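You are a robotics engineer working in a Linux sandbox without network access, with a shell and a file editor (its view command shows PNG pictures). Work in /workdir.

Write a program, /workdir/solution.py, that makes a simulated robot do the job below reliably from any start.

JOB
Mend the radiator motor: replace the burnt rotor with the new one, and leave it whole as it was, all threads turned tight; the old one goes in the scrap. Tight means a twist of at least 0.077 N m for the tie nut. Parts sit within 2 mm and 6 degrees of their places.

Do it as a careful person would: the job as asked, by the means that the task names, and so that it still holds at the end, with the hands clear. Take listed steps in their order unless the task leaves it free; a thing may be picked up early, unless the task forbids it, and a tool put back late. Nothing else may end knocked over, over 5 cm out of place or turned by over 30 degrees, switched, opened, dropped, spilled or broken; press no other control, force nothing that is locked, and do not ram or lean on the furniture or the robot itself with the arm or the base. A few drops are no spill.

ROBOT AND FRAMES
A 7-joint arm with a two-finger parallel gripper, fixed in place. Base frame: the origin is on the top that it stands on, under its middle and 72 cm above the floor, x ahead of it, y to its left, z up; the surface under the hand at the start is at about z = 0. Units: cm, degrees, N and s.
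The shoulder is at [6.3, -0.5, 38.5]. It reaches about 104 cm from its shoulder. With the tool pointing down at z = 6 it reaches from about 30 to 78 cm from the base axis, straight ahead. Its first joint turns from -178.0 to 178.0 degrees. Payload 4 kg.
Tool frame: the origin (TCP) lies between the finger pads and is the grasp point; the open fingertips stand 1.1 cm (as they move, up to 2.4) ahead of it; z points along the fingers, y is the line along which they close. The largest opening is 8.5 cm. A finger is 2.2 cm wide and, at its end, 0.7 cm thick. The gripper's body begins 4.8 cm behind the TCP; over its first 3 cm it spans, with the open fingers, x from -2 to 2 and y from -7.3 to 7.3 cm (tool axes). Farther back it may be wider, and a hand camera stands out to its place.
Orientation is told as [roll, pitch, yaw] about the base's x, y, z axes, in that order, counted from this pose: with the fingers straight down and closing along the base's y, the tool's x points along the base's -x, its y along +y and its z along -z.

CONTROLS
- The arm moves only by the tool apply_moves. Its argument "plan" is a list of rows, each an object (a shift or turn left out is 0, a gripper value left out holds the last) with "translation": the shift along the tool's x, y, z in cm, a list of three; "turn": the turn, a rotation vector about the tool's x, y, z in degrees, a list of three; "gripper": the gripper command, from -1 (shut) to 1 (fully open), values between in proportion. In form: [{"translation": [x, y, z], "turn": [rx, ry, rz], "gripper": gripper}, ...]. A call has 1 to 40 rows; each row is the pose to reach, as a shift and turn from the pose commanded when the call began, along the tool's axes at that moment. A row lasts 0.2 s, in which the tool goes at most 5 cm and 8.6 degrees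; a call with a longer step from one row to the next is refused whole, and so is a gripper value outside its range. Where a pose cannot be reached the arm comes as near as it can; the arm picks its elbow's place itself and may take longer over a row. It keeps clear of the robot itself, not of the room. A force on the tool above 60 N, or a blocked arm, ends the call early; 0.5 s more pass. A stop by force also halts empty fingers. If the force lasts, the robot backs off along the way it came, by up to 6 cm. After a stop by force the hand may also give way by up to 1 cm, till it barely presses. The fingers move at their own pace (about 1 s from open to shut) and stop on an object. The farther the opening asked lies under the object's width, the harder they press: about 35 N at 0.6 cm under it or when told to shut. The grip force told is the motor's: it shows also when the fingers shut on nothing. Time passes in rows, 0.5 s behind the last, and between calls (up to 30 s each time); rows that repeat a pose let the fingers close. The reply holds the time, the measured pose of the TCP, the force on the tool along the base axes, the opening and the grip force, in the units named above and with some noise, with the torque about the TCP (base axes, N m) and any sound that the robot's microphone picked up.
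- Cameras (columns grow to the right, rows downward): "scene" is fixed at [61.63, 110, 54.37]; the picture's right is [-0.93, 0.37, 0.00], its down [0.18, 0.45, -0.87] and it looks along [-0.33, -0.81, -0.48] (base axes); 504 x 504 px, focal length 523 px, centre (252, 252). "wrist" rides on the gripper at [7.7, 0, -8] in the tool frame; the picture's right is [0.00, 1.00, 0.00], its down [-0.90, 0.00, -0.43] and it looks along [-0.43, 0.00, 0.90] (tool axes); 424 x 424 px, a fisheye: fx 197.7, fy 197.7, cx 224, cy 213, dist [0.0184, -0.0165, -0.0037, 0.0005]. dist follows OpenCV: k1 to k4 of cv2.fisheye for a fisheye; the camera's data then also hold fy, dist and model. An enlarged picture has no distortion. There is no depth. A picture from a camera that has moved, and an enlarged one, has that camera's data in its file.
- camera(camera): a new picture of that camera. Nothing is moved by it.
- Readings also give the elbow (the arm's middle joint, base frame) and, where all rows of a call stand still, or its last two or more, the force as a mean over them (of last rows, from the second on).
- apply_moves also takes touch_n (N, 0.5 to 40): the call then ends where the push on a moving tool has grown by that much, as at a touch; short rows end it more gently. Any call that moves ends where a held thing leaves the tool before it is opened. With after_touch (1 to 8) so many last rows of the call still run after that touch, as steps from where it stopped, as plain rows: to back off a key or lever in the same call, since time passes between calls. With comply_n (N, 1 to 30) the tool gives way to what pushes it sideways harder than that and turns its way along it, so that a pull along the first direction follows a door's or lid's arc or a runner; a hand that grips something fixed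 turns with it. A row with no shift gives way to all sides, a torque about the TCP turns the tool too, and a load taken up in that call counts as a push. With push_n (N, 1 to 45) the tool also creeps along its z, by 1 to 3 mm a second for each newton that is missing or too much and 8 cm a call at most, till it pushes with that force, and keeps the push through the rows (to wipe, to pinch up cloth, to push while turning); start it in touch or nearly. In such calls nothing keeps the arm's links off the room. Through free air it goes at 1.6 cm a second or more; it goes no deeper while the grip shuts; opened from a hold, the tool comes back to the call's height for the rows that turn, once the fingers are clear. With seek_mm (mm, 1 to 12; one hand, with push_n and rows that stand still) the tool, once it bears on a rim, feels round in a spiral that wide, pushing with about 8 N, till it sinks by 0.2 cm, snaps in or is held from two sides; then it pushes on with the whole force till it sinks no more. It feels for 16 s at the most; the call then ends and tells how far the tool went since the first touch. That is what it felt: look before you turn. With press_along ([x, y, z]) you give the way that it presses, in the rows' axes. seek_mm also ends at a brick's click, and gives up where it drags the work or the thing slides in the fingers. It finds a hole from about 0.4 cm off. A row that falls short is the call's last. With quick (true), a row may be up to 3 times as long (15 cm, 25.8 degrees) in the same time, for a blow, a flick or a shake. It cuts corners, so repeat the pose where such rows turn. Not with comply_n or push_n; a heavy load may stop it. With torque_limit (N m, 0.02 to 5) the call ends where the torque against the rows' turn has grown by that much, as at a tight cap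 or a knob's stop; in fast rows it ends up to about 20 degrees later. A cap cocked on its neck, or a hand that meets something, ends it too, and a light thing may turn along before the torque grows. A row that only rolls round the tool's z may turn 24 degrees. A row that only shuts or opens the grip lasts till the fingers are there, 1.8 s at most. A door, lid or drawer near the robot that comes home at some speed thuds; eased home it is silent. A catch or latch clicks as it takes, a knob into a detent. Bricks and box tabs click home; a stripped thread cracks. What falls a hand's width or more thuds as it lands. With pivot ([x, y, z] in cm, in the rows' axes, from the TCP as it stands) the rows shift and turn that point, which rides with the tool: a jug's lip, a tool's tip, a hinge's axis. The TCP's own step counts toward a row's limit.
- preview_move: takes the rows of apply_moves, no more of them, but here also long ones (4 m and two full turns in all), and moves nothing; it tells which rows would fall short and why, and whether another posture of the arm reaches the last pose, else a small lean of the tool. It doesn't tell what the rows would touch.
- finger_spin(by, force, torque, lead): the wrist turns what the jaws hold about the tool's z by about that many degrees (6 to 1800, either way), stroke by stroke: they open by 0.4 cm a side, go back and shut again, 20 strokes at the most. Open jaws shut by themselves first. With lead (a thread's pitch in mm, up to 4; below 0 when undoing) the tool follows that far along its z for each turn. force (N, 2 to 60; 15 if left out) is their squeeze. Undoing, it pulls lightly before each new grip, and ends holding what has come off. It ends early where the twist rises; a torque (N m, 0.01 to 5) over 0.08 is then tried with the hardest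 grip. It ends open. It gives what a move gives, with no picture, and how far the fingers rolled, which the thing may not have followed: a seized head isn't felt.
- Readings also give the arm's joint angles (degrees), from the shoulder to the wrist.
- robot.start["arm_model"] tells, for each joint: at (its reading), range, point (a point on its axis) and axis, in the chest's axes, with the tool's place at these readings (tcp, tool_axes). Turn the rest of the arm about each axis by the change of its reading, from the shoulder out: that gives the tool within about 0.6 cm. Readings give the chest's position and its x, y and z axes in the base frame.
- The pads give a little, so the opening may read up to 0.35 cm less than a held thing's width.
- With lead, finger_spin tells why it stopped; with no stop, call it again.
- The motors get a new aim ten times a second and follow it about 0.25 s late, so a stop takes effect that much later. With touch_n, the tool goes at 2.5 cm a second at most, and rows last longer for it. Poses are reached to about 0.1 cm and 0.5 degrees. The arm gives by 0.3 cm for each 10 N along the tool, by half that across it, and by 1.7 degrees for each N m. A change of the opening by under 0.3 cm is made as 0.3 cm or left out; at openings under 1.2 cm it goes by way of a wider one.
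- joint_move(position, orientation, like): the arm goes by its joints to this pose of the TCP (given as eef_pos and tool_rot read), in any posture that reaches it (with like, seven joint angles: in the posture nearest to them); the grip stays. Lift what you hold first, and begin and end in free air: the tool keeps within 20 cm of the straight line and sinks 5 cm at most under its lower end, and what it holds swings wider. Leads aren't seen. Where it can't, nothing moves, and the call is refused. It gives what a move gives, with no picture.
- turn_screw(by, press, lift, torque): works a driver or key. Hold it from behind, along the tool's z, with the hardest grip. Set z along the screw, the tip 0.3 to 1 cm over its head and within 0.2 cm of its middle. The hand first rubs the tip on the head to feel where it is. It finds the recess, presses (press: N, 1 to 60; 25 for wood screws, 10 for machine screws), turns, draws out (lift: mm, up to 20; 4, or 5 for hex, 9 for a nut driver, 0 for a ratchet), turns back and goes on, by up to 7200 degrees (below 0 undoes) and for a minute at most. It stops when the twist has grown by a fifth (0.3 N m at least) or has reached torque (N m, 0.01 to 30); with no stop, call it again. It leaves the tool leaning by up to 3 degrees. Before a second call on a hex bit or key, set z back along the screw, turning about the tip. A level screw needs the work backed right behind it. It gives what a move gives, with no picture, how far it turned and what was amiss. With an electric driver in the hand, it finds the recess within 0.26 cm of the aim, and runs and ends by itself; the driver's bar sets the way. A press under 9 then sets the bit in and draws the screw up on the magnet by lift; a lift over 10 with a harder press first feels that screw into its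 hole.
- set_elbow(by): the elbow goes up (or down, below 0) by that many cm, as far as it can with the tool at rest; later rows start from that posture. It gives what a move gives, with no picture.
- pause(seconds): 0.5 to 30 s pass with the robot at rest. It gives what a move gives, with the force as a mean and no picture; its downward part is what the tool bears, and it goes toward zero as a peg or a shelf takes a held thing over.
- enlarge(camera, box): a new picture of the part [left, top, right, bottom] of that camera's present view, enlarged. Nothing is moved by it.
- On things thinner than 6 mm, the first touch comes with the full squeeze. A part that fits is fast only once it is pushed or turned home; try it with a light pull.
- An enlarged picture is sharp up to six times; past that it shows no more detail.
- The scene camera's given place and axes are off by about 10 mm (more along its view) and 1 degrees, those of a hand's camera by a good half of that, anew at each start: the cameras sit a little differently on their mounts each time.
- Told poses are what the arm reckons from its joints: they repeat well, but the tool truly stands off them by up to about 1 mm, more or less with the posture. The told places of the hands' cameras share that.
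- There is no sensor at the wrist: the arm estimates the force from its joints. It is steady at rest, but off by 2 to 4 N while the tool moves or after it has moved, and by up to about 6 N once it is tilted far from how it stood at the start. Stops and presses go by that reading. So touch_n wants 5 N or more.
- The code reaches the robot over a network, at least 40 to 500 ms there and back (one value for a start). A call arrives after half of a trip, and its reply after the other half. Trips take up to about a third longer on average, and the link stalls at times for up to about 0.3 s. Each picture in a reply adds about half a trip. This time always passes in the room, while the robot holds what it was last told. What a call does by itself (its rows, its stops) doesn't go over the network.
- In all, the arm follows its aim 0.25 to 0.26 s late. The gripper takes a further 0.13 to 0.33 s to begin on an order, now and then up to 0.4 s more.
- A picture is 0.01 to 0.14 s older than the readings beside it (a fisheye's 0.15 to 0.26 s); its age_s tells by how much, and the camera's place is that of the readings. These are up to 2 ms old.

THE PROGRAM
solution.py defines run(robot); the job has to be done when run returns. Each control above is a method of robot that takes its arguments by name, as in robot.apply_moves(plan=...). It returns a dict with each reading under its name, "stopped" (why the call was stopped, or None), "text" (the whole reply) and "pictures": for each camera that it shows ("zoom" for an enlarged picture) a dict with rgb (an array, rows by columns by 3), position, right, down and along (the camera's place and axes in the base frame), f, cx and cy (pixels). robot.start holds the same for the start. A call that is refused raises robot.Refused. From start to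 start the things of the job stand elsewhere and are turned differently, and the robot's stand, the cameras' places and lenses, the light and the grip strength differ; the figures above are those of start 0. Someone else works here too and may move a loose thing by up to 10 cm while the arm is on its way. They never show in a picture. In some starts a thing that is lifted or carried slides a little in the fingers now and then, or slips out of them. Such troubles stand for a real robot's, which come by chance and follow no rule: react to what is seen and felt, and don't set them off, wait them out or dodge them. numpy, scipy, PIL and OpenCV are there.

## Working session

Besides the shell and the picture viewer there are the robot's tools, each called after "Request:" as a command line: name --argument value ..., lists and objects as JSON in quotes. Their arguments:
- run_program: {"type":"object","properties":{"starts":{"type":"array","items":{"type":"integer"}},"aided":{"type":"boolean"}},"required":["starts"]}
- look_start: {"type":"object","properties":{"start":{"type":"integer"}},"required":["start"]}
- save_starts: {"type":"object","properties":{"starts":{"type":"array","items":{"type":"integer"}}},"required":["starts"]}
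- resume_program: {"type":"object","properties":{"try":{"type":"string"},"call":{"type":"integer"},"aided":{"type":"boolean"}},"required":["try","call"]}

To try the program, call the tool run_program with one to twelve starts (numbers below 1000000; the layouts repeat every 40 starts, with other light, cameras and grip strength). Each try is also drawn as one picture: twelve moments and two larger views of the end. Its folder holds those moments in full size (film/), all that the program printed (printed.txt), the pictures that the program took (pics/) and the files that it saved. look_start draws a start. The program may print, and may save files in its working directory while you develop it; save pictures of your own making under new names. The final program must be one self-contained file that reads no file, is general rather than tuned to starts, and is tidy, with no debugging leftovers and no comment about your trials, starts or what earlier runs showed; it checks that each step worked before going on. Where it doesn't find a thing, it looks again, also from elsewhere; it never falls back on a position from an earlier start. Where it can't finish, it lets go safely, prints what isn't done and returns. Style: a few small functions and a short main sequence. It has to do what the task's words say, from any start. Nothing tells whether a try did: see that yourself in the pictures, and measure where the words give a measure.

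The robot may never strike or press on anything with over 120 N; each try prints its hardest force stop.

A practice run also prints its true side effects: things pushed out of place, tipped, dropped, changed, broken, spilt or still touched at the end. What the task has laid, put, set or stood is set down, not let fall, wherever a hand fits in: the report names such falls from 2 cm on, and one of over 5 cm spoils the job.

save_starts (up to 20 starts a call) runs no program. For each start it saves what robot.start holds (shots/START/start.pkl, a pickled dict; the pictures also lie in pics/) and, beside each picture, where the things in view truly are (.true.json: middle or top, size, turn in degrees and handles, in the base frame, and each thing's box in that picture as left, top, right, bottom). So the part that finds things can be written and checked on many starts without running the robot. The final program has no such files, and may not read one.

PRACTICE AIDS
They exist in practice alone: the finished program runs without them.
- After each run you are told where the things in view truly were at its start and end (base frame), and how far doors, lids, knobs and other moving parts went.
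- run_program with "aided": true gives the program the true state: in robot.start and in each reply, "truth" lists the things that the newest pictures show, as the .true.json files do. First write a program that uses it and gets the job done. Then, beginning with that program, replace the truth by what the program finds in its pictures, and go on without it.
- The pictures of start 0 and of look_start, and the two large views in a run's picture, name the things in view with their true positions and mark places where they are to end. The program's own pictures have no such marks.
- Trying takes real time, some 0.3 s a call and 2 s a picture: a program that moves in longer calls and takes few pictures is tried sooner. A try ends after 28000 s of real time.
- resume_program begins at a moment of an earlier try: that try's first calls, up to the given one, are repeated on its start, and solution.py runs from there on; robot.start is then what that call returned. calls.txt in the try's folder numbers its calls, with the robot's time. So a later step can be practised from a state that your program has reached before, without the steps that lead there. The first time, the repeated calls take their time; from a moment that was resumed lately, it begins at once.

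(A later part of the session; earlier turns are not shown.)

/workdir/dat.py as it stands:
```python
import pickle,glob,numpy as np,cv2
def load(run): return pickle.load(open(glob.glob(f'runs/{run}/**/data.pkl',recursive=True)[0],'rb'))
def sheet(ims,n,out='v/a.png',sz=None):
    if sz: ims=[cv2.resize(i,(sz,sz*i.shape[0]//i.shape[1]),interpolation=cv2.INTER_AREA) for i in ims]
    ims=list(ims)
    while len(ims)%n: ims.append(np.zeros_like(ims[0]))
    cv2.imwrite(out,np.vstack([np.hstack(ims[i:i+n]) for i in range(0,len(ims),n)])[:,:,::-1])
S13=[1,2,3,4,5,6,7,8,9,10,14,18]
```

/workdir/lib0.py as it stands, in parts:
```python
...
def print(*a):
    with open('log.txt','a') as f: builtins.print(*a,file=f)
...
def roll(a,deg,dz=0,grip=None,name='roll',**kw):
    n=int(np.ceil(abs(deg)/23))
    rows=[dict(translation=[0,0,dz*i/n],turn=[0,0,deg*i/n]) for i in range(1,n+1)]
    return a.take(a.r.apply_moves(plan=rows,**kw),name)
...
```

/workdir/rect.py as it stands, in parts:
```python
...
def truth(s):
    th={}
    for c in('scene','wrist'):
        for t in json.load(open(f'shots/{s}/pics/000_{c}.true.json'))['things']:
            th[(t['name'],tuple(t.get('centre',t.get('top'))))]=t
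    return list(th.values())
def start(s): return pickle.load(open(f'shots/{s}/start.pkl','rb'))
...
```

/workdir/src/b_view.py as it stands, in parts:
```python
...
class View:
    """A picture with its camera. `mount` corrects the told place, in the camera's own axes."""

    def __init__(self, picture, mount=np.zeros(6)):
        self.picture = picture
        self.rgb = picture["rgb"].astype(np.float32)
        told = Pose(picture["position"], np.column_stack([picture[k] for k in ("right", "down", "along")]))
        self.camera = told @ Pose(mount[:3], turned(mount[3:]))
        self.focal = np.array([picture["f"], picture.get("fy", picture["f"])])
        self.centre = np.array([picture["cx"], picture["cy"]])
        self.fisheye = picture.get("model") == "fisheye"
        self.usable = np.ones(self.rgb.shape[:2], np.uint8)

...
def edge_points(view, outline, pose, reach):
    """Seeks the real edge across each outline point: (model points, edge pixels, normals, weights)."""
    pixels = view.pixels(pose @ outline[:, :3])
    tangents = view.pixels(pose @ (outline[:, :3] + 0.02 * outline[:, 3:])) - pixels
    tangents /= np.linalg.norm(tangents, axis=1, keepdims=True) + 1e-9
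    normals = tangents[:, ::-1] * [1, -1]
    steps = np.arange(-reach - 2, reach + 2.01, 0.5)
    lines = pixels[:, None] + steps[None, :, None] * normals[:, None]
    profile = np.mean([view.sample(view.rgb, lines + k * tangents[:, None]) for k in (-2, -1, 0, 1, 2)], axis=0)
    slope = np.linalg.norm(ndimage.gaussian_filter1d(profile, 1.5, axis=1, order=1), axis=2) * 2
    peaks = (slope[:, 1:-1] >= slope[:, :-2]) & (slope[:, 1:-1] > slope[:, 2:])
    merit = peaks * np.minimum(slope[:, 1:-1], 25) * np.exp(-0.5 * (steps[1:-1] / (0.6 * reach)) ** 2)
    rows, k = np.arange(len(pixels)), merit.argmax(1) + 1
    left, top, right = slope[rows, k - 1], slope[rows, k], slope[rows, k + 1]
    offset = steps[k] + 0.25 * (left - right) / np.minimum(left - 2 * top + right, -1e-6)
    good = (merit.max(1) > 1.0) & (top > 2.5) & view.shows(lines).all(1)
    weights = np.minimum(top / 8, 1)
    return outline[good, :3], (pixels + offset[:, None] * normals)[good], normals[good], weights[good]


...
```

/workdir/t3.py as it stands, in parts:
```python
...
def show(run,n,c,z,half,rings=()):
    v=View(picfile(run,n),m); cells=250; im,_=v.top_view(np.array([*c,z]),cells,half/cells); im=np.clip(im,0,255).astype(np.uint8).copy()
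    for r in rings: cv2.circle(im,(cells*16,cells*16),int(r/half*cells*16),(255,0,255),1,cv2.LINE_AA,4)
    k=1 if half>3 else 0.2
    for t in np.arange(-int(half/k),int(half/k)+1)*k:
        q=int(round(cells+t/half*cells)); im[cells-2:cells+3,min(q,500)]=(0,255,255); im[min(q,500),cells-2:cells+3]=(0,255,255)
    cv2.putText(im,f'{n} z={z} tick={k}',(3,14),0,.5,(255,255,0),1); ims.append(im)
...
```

```bash
cd /workdir; cp -r src src_old; cat > src/a_head.py <<'E'
"""Replaces the burnt rotor of the radiator motor.

Everything is found by fitting outlines to the edges in the hand camera's pictures. A part's frame
stands at the middle of its foot, z up. The motor's frame stands on the bench, x along its studs.
The hand's frame is the tool's turned over, so that its z points up too. Units: cm and degrees.
"""
from dataclasses import dataclass
from itertools import chain, product

import cv2
import numpy as np
from scipy import ndimage
from scipy.optimize import least_squares
from scipy.spatial.transform import Rotation

UP = np.array([0.0, 0.0, 1.0])


class Trouble(Exception):
    """A step did not go as it should."""


# ---------------------------------------------------------------- geometry

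def wrap(angle, period=360.0):
    return (angle + period / 2) % period - period / 2


def heading(yaw):
    return np.array([np.cos(np.radians(yaw)), np.sin(np.radians(yaw)), 0.0])


def bearing(vector):
    return float(np.degrees(np.arctan2(vector[1], vector[0])))


def turned(vector):
    """The rotation matrix of a rotation vector."""
    return Rotation.from_rotvec(vector, degrees=True).as_matrix()


def apart(a, b):
    """The level distance between points."""
    return np.linalg.norm((np.asarray(a) - b)[..., :2], axis=-1)


class Pose:
    """A place and three axes: the columns of a matrix, or just a yaw."""

    def __init__(self, place, axes=0.0):
        self.place = np.array(place, float)
        self.axes = turned(UP * axes) if np.isscalar(axes) else np.array(axes, float)

    def __matmul__(self, other):
        if isinstance(other, Pose):
            return Pose(self @ other.place, self.axes @ other.axes)
        return np.asarray(other, float) @ self.axes.T + self.place

    def inverse(self):
        return Pose(-self.place @ self.axes, self.axes.T)

    def shifted(self, by):
        return Pose(self.place + by, self.axes)

    def at_height(self, z):
        return self.shifted(UP * (z - self.z))

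    def nudged(self, step):
        """Shifted by step[:3] and turned by step[3:], in its own axes."""
        return self @ Pose(step[:3], turned(step[3:]))

    @property
    def z(self):
        return float(self.place[2])

    @property
    def yaw(self):
        return bearing(self.axes[:, 0])

    @property
    def tilt(self):
        return float(np.degrees(np.arccos(np.clip(self.axes[2, 2], -1, 1))))


def spin(yaw):
    return Pose([0, 0, 0], yaw)


def lean(angle):
    """A turn about y; above 0 it tips the z axis toward x."""
    return Pose([0, 0, 0], turned([0, angle, 0]))


# An outline is an array of rows [x, y, z, tangent x, y, z] along edges that show in a picture.

def circle(radius, z, x=0.0, count=40):
    a = np.linspace(0, 2 * np.pi, count, endpoint=False)
    c, s, zero = np.cos(a), np.sin(a), np.zeros(count)
    return np.column_stack([x + radius * c, radius * s, zero + z, -s, c, zero])


def polygon(corners, z, per_side):
    corners, rows = np.array(corners, float), []
    for a, b in zip(corners, np.roll(corners, -1, axis=0)):
        along = (b - a) / np.linalg.norm(b - a)
        rows += [[*(a + (b - a) * t), z, *along, 0.0] for t in np.linspace(0.12, 0.88, per_side)]
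    return np.array(rows)


def lozenge(radius, ear, reach, z):
    """The rim of a disc with two round ears at x = +-reach, joined by straight flanks."""
    bend = np.arccos((radius - ear) / reach)
    normal = np.r_[np.linspace(0.15, 0.9, 4) * bend, np.full(12, bend),
                   bend + np.linspace(0.1, 0.9, 6) * (np.pi / 2 - bend)]
    c, s = np.cos(normal), np.sin(normal)
    flank = np.r_[np.zeros(4), np.linspace(0.05, 0.95, 12) * reach * np.sin(bend), np.zeros(6)]
    on_ear = np.arange(len(normal)) < 16
    r = np.where(on_ear, ear, radius)
    x, y = on_ear * reach + r * c - flank * s, r * s + flank * c
    quarter = np.column_stack([x, y, 0 * c + z, -s, c, 0 * c])
    return np.vstack([quarter * [i, j, 1, i, j, 1] for i in (1, -1) for j in (1, -1)])


def size_of(outline):
    return float(np.linalg.norm(outline[:, :2], axis=1).max())


E
cat > src/b_parts.py <<'E'
# ---------------------------------------------------------------- the things of the job

STUD_X, STUD_TOP = 5.7, 13.3
STUDS = (STUD_X, -STUD_X)


def ears(z):
    """The rim and the two holes that the cover and the brush plate share."""
    return np.vstack([lozenge(4.6, 0.92, STUD_X, z)] + [circle(0.38, z, x, 12) for x in STUDS])


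NUT = np.vstack([polygon([heading(30 + 60 * k)[:2] * 0.693 for k in range(6)], 1.0, 8), circle(0.33, 1.0)])
COVER = ears(2.7)
SPACER = np.vstack([circle(0.87, 0.98), circle(0.58, 0.98)])
BRUSHES = [polygon([(spin(yaw) @ [x, y, 0])[:2] for x, y in ((1.5, -0.55), (2.72, -0.55), (2.72, 0.55), (1.5, 0.55))],
                   1.6, 3) for yaw in (45, 135, 225, 315)]
PLATE = np.vstack([ears(0.3)] + BRUSHES)
SHAFT = np.vstack([circle(0.36, 11.0), circle(0.5, 10.86)])
ROTOR = np.vstack([SHAFT[::2], circle(1.35, 9.2), circle(3.8, 6.3)])
STUD = np.vstack([circle(0.21, STUD_TOP), circle(0.3, STUD_TOP - 0.09)])
TRAY = polygon([(8.5, 7), (-8.5, 7), (-8.5, -7), (8.5, -7)], 4.0, 20)
TRAY_FLOOR = 0.4

# Tints are log(red / green) and log(blue / green), counted from the bench's own.
BLUE, RED = (-0.15, 0.36), (1.1, 0.07)


@dataclass(eq=False)
class Part:
    name: str
    outline: np.ndarray
    period: float           # the turn after which it looks the same; 0 if it is round
    height: float
    seat: tuple             # where its foot belongs, in the motor's frame
    entry: float            # the height of its foot at which it first meets the motor
    grip: float             # the height of the TCP over its foot
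    width: float            # between the fingers
    pose: Pose = None       # where it was last seen
    held: Pose = None       # where it is in the hand's frame, while the hand has it

    @property
    def radius(self):
        return size_of(self.outline)


def motor_parts():
    nuts = [Part(f"{which} tie nut", NUT, 60, 1.0, (x, 0, 12.3), STUD_TOP, 2.68, 1.2)
            for which, x in zip(("first", "second"), STUDS)]
    cover = Part("end cover", COVER, 180, 4.2, (0, 0, 9.6), STUD_TOP, 5.3, 3.0)
    spacer = Part("spacer", SPACER, 0, 1.0, (0, 0, 10.8), 12.6, 2.68, 1.8)
    plate = Part("brush plate", PLATE, 180, 1.6, (0, 0, 9.3), STUD_TOP, 2.65, 5.4)
    rotors = [Part(f"{which} rotor", ROTOR, 0, 11.0, (0, 0, 1.6), 5.2, 10.2, 2.7) for which in ("burnt", "new")]
    return [*nuts, cover, spacer, plate, *rotors]


E
git init -q . 2>/dev/null; rm -f src/b_view.py; cat > src/c_view.py <<'E'
# ---------------------------------------------------------------- pictures

class View:
    """A picture with its camera. `mount` corrects the told place, in the camera's own axes."""

    def __init__(self, picture, mount=np.zeros(6)):
        self.picture = picture
        self.rgb = picture["rgb"].astype(np.float32)
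        told = Pose(picture["position"], np.column_stack([picture[k] for k in ("right", "down", "along")]))
        self.camera = told.nudged(mount)
        self.focal = np.array([picture["f"], picture.get("fy", picture["f"])])
        self.centre = np.array([picture["cx"], picture["cy"]])
        self.usable = np.ones(self.rgb.shape[:2], np.uint8)

    def pixels(self, points):
        local = self.camera.inverse() @ points
        side, depth = local[..., :2], local[..., 2:]
        if self.picture.get("model") != "fisheye":
            return side / np.maximum(depth, 0.1) * self.focal + self.centre
        radius = np.linalg.norm(side, axis=-1, keepdims=True) + 1e-9
        angle = np.arctan2(radius, depth)
        bent = angle * (1 + sum(k * angle ** (2 * i + 2) for i, k in enumerate(self.picture["dist"])))
        return np.where(angle < 1.12, side / radius * bent, 1e3) * self.focal + self.centre

    def pixel_size(self, point):
        return float(np.linalg.norm(point - self.camera.place) / self.focal[0])

    def hide(self, corners):
        """Leaves out what lies behind the body with these corners."""
        cv2.fillConvexPoly(self.usable, cv2.convexHull(np.clip(self.pixels(corners), -9999, 9999).astype(np.int32)), 0)

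    def sample(self, image, pixels, how=cv2.INTER_LINEAR):
        pixels = np.clip(pixels - 0.5, -9, 9999).astype(np.float32)
        return cv2.remap(image, pixels[..., 0], pixels[..., 1], how)

    def shows(self, pixels):
        return self.sample(self.usable, pixels, cv2.INTER_NEAREST) > 0

    def flatten(self, plane, cells, cell):
        """The xy plane of a pose as seen square on, and where it shows; the first index runs along x."""
        pixels = self.pixels(plane @ grid(cells, cell))
        blur = np.clip(0.4 * cell / self.pixel_size(plane.place), 0.3, 6)
        return self.sample(cv2.GaussianBlur(self.rgb, (0, 0), float(blur)), pixels), self.shows(pixels)

    def tints(self, plane, cells, cell):
        """The tints on the xy plane of a pose; not a number where it doesn't show."""
        everywhere = chroma(cv2.blur(self.rgb, (5, 5))).reshape(-1, 2)
        greenish = everywhere[(everywhere[:, 0] < -0.02) & (everywhere[:, 1] < -0.02)]
        bench = np.median(greenish, axis=0) if len(greenish) else np.nan
        image, shown = self.flatten(plane, cells, cell)
        return np.where(shown[..., None], chroma(cv2.GaussianBlur(image, (0, 0), 0.7)) - bench, np.nan)


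def grid(cells, cell):
    steps = np.arange(-cells, cells + 1) * cell
    return np.stack(np.meshgrid(steps, steps, [0.0], indexing="ij"), -1)[:, :, 0]


def chroma(image):
    logs = np.log(image + 6)
    return logs[..., [0, 2]] - logs[..., [1]]


def tinted(tints, tint, margin):
    return np.linalg.norm(tints - tint, axis=-1) < margin


def peaks(scores, width, least):
    """The indices of the local maxima above `least`, the highest first."""
    found = np.argwhere((scores == ndimage.maximum_filter(scores, width)) & (scores > least))
    return sorted(map(tuple, found), key=lambda index: -scores[index])


def edge_field(image, shown):
    """Edges as complex numbers: a strength from 0 to 1, and twice the angle of the normal."""
    smooth = cv2.GaussianBlur(np.sqrt(image + 4), (0, 0), 0.8)
    along_x, along_y = np.gradient(smooth, axis=(0, 1))
    field = ((along_x + 1j * along_y) ** 2).sum(-1)
    field = field / (np.abs(field) + 0.06) * ndimage.binary_erosion(shown, iterations=2)
    return ndimage.gaussian_filter(field, 0.6).astype(np.complex64)


def match(view, outline, near, doubt, turn, coarse=2.0):
    """Slides the outline up to `doubt` and `turn` from the pose `near`: (best pose, score up to 1)."""
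    cell = coarse * view.pixel_size(near @ outline[:, :3].mean(0))
    span, rim = int(doubt / cell), int(size_of(outline) / cell) + 2
    fields = {z: edge_field(*view.flatten(near @ Pose(UP * z), span + rim, cell)) for z in set(outline[:, 2])}
    best = (near, -1.0)
    for yaw in np.linspace(-turn, turn, 1 + 2 * int(np.ceil(np.radians(turn) * rim / 1.5))):
        offsets = np.rint(spin(yaw) @ outline[:, :3] / cell).astype(int) + rim
        normals = -((spin(yaw) @ outline[:, 3:]) @ [1, -1j, 0]) ** 2
        score = np.zeros((2 * span + 1, 2 * span + 1), np.float32)
        for z, (i, j, _), normal in zip(outline[:, 2], offsets, normals.astype(np.complex64)):
            score += (fields[z][i:i + 2 * span + 1, j:j + 2 * span + 1] * normal).real / len(outline)
        i, j = np.unravel_index(score.argmax(), score.shape)
        if score[i, j] > best[1]:
            best = (near @ Pose([(i - span) * cell, (j - span) * cell, 0], yaw), float(score[i, j]))
    return best


def edge_points(view, outline, pose, reach):
    """Seeks the real edge across each outline point: (model points, edge pixels, normals, weights)."""
    pixels = view.pixels(pose @ outline[:, :3])
    tangents = view.pixels(pose @ (outline[:, :3] + 0.02 * outline[:, 3:])) - pixels
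    tangents /= np.linalg.norm(tangents, axis=1, keepdims=True) + 1e-9
    normals = tangents[:, ::-1] * [1, -1]
    steps = np.arange(-reach - 2, reach + 2.01, 0.5)
    lines = pixels[:, None] + steps[None, :, None] * normals[:, None]
    profile = np.mean([view.sample(view.rgb, lines + k * tangents[:, None]) for k in range(-2, 3)], axis=0)
    slope = np.linalg.norm(ndimage.gaussian_filter1d(profile, 1.5, axis=1, order=1), axis=2) * 2
    crest = (slope[:, 1:-1] >= slope[:, :-2]) & (slope[:, 1:-1] > slope[:, 2:])
    merit = crest * np.minimum(slope[:, 1:-1], 25) * np.exp(-0.5 * (steps[1:-1] / (0.6 * reach)) ** 2)
    rows, k = np.arange(len(pixels)), merit.argmax(1) + 1
    left, top, right = slope[rows, k - 1], slope[rows, k], slope[rows, k + 1]
    offset = steps[k] + 0.25 * (left - right) / np.minimum(left - 2 * top + right, -1e-6)
    good = (merit.max(1) > 1.0) & (top > 2.5) & view.shows(lines).all(1)
    return outline[good, :3], (pixels + offset[:, None] * normals)[good], normals[good], np.minimum(top / 8, 1)[good]


def refine(view, outline, pose, slack):
    """Fits the outline to the edges: (pose, share of the outline that lies on an edge).

    `slack` tells how far the pose may stray along and about its own axes; 0 holds it fixed.
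    """
    slack, step = np.array(slack, float), np.zeros(6)

    def misfit(free, points, pixels, normals, weights):
        gaps = ((view.pixels(pose.nudged(free * slack) @ points) - pixels) * normals).sum(1)
        return np.r_[gaps * weights, free]

    for reach in (6, 4, 2.5, 2.5):
        found = edge_points(view, outline, pose.nudged(step * slack), reach)
        fit = least_squares(misfit, step, args=found, loss="cauchy", f_scale=reach / 4)
        step = fit.x
    return pose.nudged(step * slack), float((np.abs(fit.fun[:-6]) < 1.0).sum() / len(outline))


E
rm -rf .git
cat > src/d_hand.py <<'E'
# ---------------------------------------------------------------- the hand

TURNED_OVER = np.diag([-1.0, 1.0, -1.0])
SHOULDER = np.array([6.0, 0.0, 38.5])
UPPER_ARM, FOREARM, WRIST = 42.08, 31.43, 30.96
JOINT_RANGES = np.array([(-172, 172), (-120, 120), (-170, 170), (12, 141), (-170, 170), (-113, 113), (-170, 170)])
FULLY_OPEN = 8.5
CLEAR = 17.5    # the height at which fingertips and carried things cross the bench


def posture(pose):
    """The joint angles that give a pose of the hand, with the elbow on top."""
    def corner(a, b, across):
        return np.degrees(np.arccos(np.clip((a * a + b * b - across * across) / (2 * a * b), -1, 1)))

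    wrist = pose @ (UP * WRIST) - SHOULDER
    span = np.linalg.norm(wrist)
    elbow = 180 - corner(UPPER_ARM, FOREARM, span)
    shoulder = np.degrees(np.arccos(wrist[2] / span)) - corner(UPPER_ARM, span, FOREARM)
    forearm = (spin(bearing(wrist)) @ lean(shoulder + elbow)).axes
    a, b, c = Rotation.from_matrix(forearm.T @ pose.axes @ TURNED_OVER).as_euler("ZYZ", degrees=True)
    return np.array([bearing(wrist), shoulder, 0, elbow, -a, b, wrap(180 - c)])


def strain(pose):
    """For each joint, 0 in the middle of its range and 1 at its end."""
    return np.abs(posture(pose) - JOINT_RANGES.mean(1)) / np.diff(JOINT_RANGES)[:, 0] * 2


def finger_boxes(opening):
    """The spans along x, y and z of the boxes that hold the two fingers."""
    half = opening / 2
    tip = 3.3 - np.sqrt(5.715 ** 2 - (half - 0.62) ** 2)
    boxes = [(1.15, 0.0, 0.75, 0.0, 4.0), (1.2, 0.3, 1.6, 1.8, 6.0), (2.0, 0.0, 3.2, 4.5, 7.0)]
    return [[(-x, x), (side * (half + inner), side * (half + outer)), (tip + low, tip + high)]
            for x, inner, outer, low, high in boxes for side in (1, -1)]


def hand_points(opening):
    """Points that fill the fingers, the camera and the wrist."""
    boxes = finger_boxes(opening) + [[(-11, -4), (-3, 3), (5.5, 11)], [(-4.5, 4.5), (-4.5, 4.5), (6, 35)]]
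    return np.array([point for box in boxes
                     for point in product(*(np.linspace(a, b, 2 + int(abs(b - a) / 2.5)) for a, b in box))])


class Hand:
    """The robot's hand: `pose` is where it is measured, `aim` where it was told to be."""

    def __init__(self, robot):
        self.robot, self.part, self.mount = robot, None, np.zeros(6)
        self.note(robot.start)
        self.aim = self.first_pose = self.pose

    def note(self, reply):
        self.pose = Pose(reply["eef_pos"], Rotation.from_euler("xyz", reply["tool_rot"], degrees=True).as_matrix())
        self.opening = reply["grip_width"]
        return reply["stopped"]

    def check_hold(self):
        if self.part and self.opening < self.part.width - 0.45:
            part, self.part, self.part.held = self.part, None, None
            raise Trouble(f"the {part.name} has left the fingers")

    def move(self, goal, step=3.0, touch=None, rest=3):
        """Goes straight to the goal. With `touch`, tells whether it met something on the way."""
        way = self.aim.inverse() @ goal
        shift = TURNED_OVER @ way.place
        turn = TURNED_OVER @ Rotation.from_matrix(way.axes).as_rotvec(degrees=True)
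        count = int(np.clip(np.ceil(max(np.linalg.norm(shift) / step, np.linalg.norm(turn) / 6)), 1, 40 - rest))
        shares = np.minimum(np.arange(1, count + rest + 1) / count, 1)
        plan = [{"translation": (shift * s).tolist(), "turn": (turn * s).tolist()} for s in shares]
        stopped = self.note(self.robot.apply_moves(plan=plan, **({"touch_n": touch} if touch else {})))
        self.aim = Pose(self.pose.place, goal.axes) if stopped else goal
        self.check_hold()
        if stopped and not (touch and "touch" in stopped):
            self.aim = self.pose
            raise Trouble(f"the arm was stopped: {stopped}")
        if not stopped and np.linalg.norm(self.pose.place - goal.place) > 1.0:
            self.aim = self.pose
            raise Trouble("the arm fell short of its goal")
        return bool(stopped)

    def settle(self, goal):
        """Goes to the goal and takes out what error is left; returns the aim that does so."""
        self.move(goal, step=1.5, rest=4)
        for _ in range(3):
            error = goal.place - self.pose.place
            if apart(error, 0) < 0.03:
                break
            self.move(self.aim.shifted(0.8 * error), rest=4)
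        return self.aim

    def rise(self):
        """Goes straight up till the fingers and their load are clear of everything."""
        lowest = CLEAR + (self.part.grip if self.part else 2.4)
        if self.aim.z < lowest - 0.3:
            self.move(self.aim.at_height(lowest), rest=0)
        return lowest

    def fly(self, goal):
        """Goes up, across by the joints, and down to the goal."""
        above = goal.at_height(max(goal.z, self.rise()))
        if strain(above).max() > 1:
            raise Trouble("a place is out of the arm's reach")
        stopped = self.note(self.robot.joint_move(
            position=above.place.tolist(), like=posture(above).tolist(),
            orientation=Rotation.from_matrix(above.axes).as_euler("xyz", degrees=True).tolist()))
        self.aim = self.pose if stopped else above
        self.check_hold()
        if stopped:
            raise Trouble(f"the arm was stopped: {stopped}")
        self.move(goal)

    def grip(self, opening):
        command = float(np.clip(2 * opening / FULLY_OPEN - 1, -1, 1))
        self.note(self.robot.apply_moves(plan=[{"gripper": command}] * 2))

    def view(self, picture):
        view = View(picture, self.mount)
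        for box in finger_boxes(self.opening):
            view.hide(self.pose @ list(product(*box)))
        return view

    def look(self):
        return self.view(self.robot.camera(camera="wrist")["pictures"]["wrist"])

    def zoom(self, point, radius):
        """An enlarged picture of what lies within `radius` of the point."""
        wide = View(self.robot.start["pictures"]["wrist"], self.mount)
        point = self.first_pose @ (self.pose.inverse() @ point)
        size = wide.rgb.shape[0]
        half = int(np.clip(radius / wide.pixel_size(point), size / 12, size / 3))
        u, v = np.clip(wide.pixels(point), half, size - half).astype(int).tolist()
        reply = self.robot.enlarge(camera="wrist", box=[u - half, v - half, u + half, v + half])
        return self.view(reply["pictures"]["zoom"])

    def measure(self, outline, near, doubt, turn, slack):
        """Looks for an outline close to the pose `near`: (pose, score up to 1)."""
        view = self.zoom(near @ outline[:, :3].mean(0), size_of(outline) + doubt)
        pose, score = match(view, outline, near, doubt, turn)
        return refine(view, outline, pose, slack)[0], score


E
grep -h "touch" runs/011_start0/log.txt | cut -c1-420 | head -3; grep -h "come off" runs/00*/log.txt | cut -c1-500 | head -2
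```

```text
(no output)
```

```bash
cd /workdir; ls runs/011_start0 runs/007_start0; grep -rh "touch" runs/01[1-3]_start*/{log,printed}.txt 2>/dev/null | cut -c1-520 | head -3; grep -rh "come off" runs/00*/*.txt | cut -c1-500 | head -2; grep -rh "stop=[^N]" runs/*/*.txt | sed -e 's/.*stop=//' -e 's/ pics=.*//' -e 's/[0-9.]\+/N/g' | sort | uniq -c
```

```text
runs/007_start0:
calls.txt
film
film.png
pics
printed.txt
solution.py

runs/011_start0:
calls.txt
film
film.png
log.txt
pics
printed.txt
solution.py
spin t=246.3 p=[27.95, 33.31, 16.3] rot=[-0.3, 0.5, 89.8] F=[-0.5, -0.1, -1.5] T=[-0.02, -0.09, -0.11] w=1.22 gf=35.4 q7=160.0 stop=it has come off its thread and is still held pics=[] ['fingers rolled: -270.0', 'strokes: 3', 'stopped: it has come off its thread and is still held']
stopped: it has come off its thread and is still held
      2 it has come off its thread and is still held
      3 it turns too hard, or the strokes slip, at about N N m
     22 stopped in row N: the force on the tool changed by as much as was asked; the commanded pose now lies on the row's line, as far along as the tool got
      1 stopped in row N: the force on the tool passed its limit at N N (the readings are from after the stop); the commanded pose is now the measured one
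      1 the jaws are shut, and hold nothing
      7 the twist at the wrist rose to the torque asked for
```

```bash
cd /workdir; python - <<'E'
s=open('src/d_hand.py').read()
old=s[s.index('        stopped = self.note(self.robot.apply_moves(plan=plan, **('):s.index('    def settle')]
new='''        stopped = self.note(self.robot.apply_moves(plan=plan, **({"touch_n": touch} if touch else {})))
        touched = bool(stopped) and "as was asked" in stopped
        failed = not touched and (stopped or np.linalg.norm(self.pose.place - goal.place) > 1.0)
        if touched:
            line = goal.place - self.aim.place
            goal = goal.shifted(line * ((self.pose.place - goal.place) @ line) / (line @ line + 1e-9))
        self.aim = self.pose if failed else goal
        self.check_hold()
        if failed:
            raise Trouble(f"the arm did not reach its goal ({stopped or 'it fell short'})")
        return touched

'''
s=s.replace(old,new)
open('src/d_hand.py','w').write(s)
E
cat > src/e_bench.py <<'E'
# ---------------------------------------------------------------- the bench

SURVEY_HEIGHT = 38.0
TALL = 30.0     # the height taken for whatever is not known


class Survey:
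    """The bench round the motor as a grid: where it is bare, and how high things stand elsewhere."""
    CELLS, CELL = 130, 0.4

    def __init__(self, view, centre):
        self.view, self.centre = view, centre
        self.points = centre @ grid(self.CELLS, self.CELL)
        self.tints = view.tints(centre, self.CELLS, self.CELL)
        self.bare = ndimage.binary_opening(tinted(self.tints, (0, 0), 0.11), iterations=2)
        self.bench = np.zeros(self.bare.shape, np.uint8)
        if self.bare.any():
            cv2.fillConvexPoly(self.bench, cv2.convexHull(cv2.findNonZero(self.bare.astype(np.uint8))), 1)
        self.heights = np.where(ndimage.binary_opening(self.bench & ~self.bare), TALL, 0.0)
        self.heights[ndimage.binary_dilation(tinted(self.tints, RED, 0.45), iterations=2)] = TRAY[0, 2]

    def know(self, place, radius, height):
        """Tells that what shows at a place is a thing no higher than `height`."""
        eye = self.view.camera.place
        rays = [self.points + (eye - self.points) * z / eye[2] for z in np.linspace(0, height, 6)]
        covered = np.min([apart(ray, place) for ray in rays], axis=0) < radius
        self.heights[covered] = np.minimum(self.heights[covered], height)

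    def reserve(self, place, radius, height):
        taken = apart(self.points, place) < radius
        self.bare[taken] = False
        self.heights[taken] = np.maximum(self.heights[taken], height)

    def read(self, table, points):
        index = np.rint((self.centre.inverse() @ points)[..., :2] / self.CELL).astype(int)
        index = np.clip(index, -self.CELLS, self.CELLS) + self.CELLS
        return table[index[..., 0], index[..., 1]]

    def crowding(self, points):
        """How deep in all the points lie in things on the bench or in a margin round them."""
        heights = ndimage.maximum_filter(self.heights, 5)
        return np.maximum(self.read(heights, points) * 1.05 - points[..., 2], 0).sum(-1)

    def best_spot(self, part):
        """The pose of the hand that sets the part down with the most room round it."""
        spots = self.points[::3, ::3].reshape(-1, 3)
        away, out = apart(spots, self.centre.place), apart(spots, SHOULDER)
        spots, away = (table[(away < 40) & (out > 31) & (out < 66)] for table in (spots, away))
        room = ndimage.distance_transform_edt(self.bare) * self.CELL
        hand = hand_points(part.width + 2) + UP * part.grip
        footprint = np.vstack([spin(-90) @ part.outline[::3, :3], hand[hand[:, 2] < part.grip]])
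        best = (None, -np.inf)
        for turn in range(-180, 180, 45):
            facing = spin(self.centre.yaw + 90 + turn)
            margin = self.read(room, spots[:, None] + facing @ footprint).min(1)
            crowding = self.crowding(spots[:, None] + facing @ hand[hand[:, 2] < 16])
            wrist = np.abs(wrap(180 + facing.yaw - np.degrees(np.arctan2(*(spots - SHOULDER).T[1::-1]))))
            worth = np.minimum(margin, 3.0) - 0.05 * away - 0.003 * abs(turn) - 0.2 * crowding
            worth[(margin < 0.8) | (wrist > 150)] = -np.inf
            if worth.max() > best[1]:
                best = (facing.shifted(spots[worth.argmax()] + UP * part.grip), worth.max())
        if best[0] is None:
            raise Trouble(f"there is no room on the bench for the {part.name}")
        return best[0]

    def easiest(self, poses, opening, lift):
        """Of some poses of the hand, the one with the most room that the arm reaches well, also `lift` higher."""
        def cost(pose):
            strains = np.maximum(strain(pose), strain(pose.shifted(UP * lift)))
            if strains.max() > 0.97:
                return np.inf
            return 0.1 * self.crowding(pose @ points) + (strains ** 4).sum() + 0.3 * pose.tilt

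        points = hand_points(opening)
        costs = [cost(pose) for pose in poses]
        if min(costs) == np.inf:
            raise Trouble("a place is out of the arm's reach")
        return poses[int(np.argmin(costs))]


def blue_places(view):
    """Where a picture shows something blue standing on the bench, as the motor's vice is."""
    plane = Pose(SHOULDER * [1, 1, 0] + UP)
    tints = view.tints(plane, 80, 1.0)
    blue = ndimage.gaussian_filter(tinted(tints, BLUE, 0.2).astype(float), 4)
    green = ndimage.uniform_filter(tinted(tints, (0, 0), 0.12).astype(float), 40)
    points = plane @ grid(80, 1.0)
    scores = blue * green * (np.abs(apart(points, SHOULDER) - 50) < 22)
    return [points[index] for index in peaks(scores, 15, 0.02)]


E
cat > t7.py <<'E'
import glob
for f in sorted(glob.glob('src/[a-e]_*.py')): exec(open(f).read())
from dat import *
from rect import truth,start
import time
np.set_printoptions(precision=2,suppress=True,linewidth=160)
for s in range(40):
    d=start(s); c=[t for t in truth(s) if t['name']=='end cover'][0]; M=np.array(c['centre'])
    print(s,[[round(float(apart(p,M)),1) for p in blue_places(View(d['pictures'][cam]))] for cam in('scene','wrist')],end='; ')
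    if s==0:
        class R: start=d
        h=Hand(R); print(posture(h.pose),d['joint angles'])
print()
ims=[]
for s in S13:
    D=load(f'013_start{s}'); c=[t for t in D[0]['truth'] if t['name']=='end cover'][0]
    M=Pose(np.array(c['centre'])*[1,1,0],c['yaw']); m=pickle.load(open('mounts13.pkl','rb'))[s][:6]
    N=np.array([t for t in D[0]['truth'] if t['name']=='new rotor'][0]['centre'])*[1,1,0]
    t0=time.time(); v=View(D[0]['pic'],m); S=Survey(v,M); S.know(M.place,12,13.5); S.know(N,6.2,11)
    im=v.flatten(M,130,0.4)[0].astype(np.uint8); im2=np.dstack([S.heights*8,S.bare*120,S.heights*0]).astype(np.uint8)
    P=motor_parts()
    for p in [P[4],P[2],P[3],P[0],P[1]]:
        sp=S.best_spot(p); cr=S.crowding(sp@hand_points(p.width+2)); S.reserve(sp.place,p.radius if p.radius<2 else 5.6,p.height)
        for q,col in ((sp@(spin(-90)@p.outline[:,:3]),(255,255,0)),(sp@np.array([[-k*.4,0,0] for k in range(20)]),(0,0,255))):
            ij=np.rint((M.inverse()@q)[:,:2]/0.4).astype(int)+130; im2[ij[:,0],ij[:,1]]=col
        print(round(float(cr),1),end=' ')
    print(s,round(time.time()-t0,1))
    ims.append(np.hstack([np.rot90(im)[40:200],np.rot90(im2)[40:200]]))
sheet([cv2.resize(i,None,fx=1.5,fy=1.5) for i in ims],2)
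E
python t7.py
```

```text
0 [[6.3], [6.1]]; [ 41.39  14.5    0.    87.56  -0.01  77.79 138.52] [30.1, 15.3, -14.8, 87.1, 4.0, 78.0, 134.8]
1 [[4.1, 34.5], [5.4]]; 2 [[5.2, 25.8], [4.3]]; 3 [[4.0], [5.0]]; 4 [[6.8], [6.9]]; 5 [[6.0], [3.9]]; 6 [[2.2], [5.4]]; 7 [[5.8], [5.3]]; 8 [[8.4], [3.3]]; 9 [[3.5], [5.2]]; 10 [[1.9, 36.0], [5.0]]; 11 [[4.9], [5.3]]; 12 [[6.1], [5.0]]; 13 [[6.1], [5.1, 53.7]]; 14 [[4.1], [6.1]]; 15 [[2.0, 23.5], [3.6]]; 16 [[3.2, 37.2], [6.1]]; 17 [[3.2], [6.0]]; 18 [[2.2], [5.1]]; 19 [[2.8], [7.1]]; 20 [[1.0, 30.1], [5.1, 46.3]]; 21 [[3.0], [5.4]]; 22 [[5.4], [4.5]]; 23 [[3.3], [4.7]]; 24 [[5.8], [6.4]]; 25 [[4.9], [5.3]]; 26 [[2.2, 36.3], [4.2]]; 27 [[4.5], [3.6]]; 28 [[5.0], [5.8]]; 29 [[5.3], [4.0]]; 30 [[3.6, 29.1], [4.5]]; 31 [[2.6], [5.2]]; 32 [[5.0], [3.2]]; 33 [[3.2], [5.0]]; 34 [[4.2, 44.0], [5.4]]; 35 [[1.4, 26.0], [6.1]]; 36 [[4.1, 30.6], [6.1]]; 37 [[1.9], [5.2]]; 38 [[3.2], [3.6]]; 39 [[7.4], [6.3]]; 
0.0 0.0 0.0 0.0 0.0 1 1.0
0.0 0.0 0.0 0.0 0.0 2 1.0
0.0 1.5 0.0 0.0 0.0 3 1.1
0.0 0.0 0.0 0.0 0.0 4 1.2
0.0 0.0 0.0 0.0 0.0 5 1.0
0.0 0.0 0.0 0.0 0.0 6 1.0
0.0 1.5 0.0 0.0 0.0 7 1.0
0.0 0.0 0.0 0.0 0.0 8 1.1
0.0 0.0 0.0 0.0 0.0 9 1.1
0.0 0.0 0.0 0.0 0.0 10 1.0
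0.0 0.0 0.0 0.0 0.0 14 1.1
0.0 0.0 0.0 0.0 0.0 18 1.0
```

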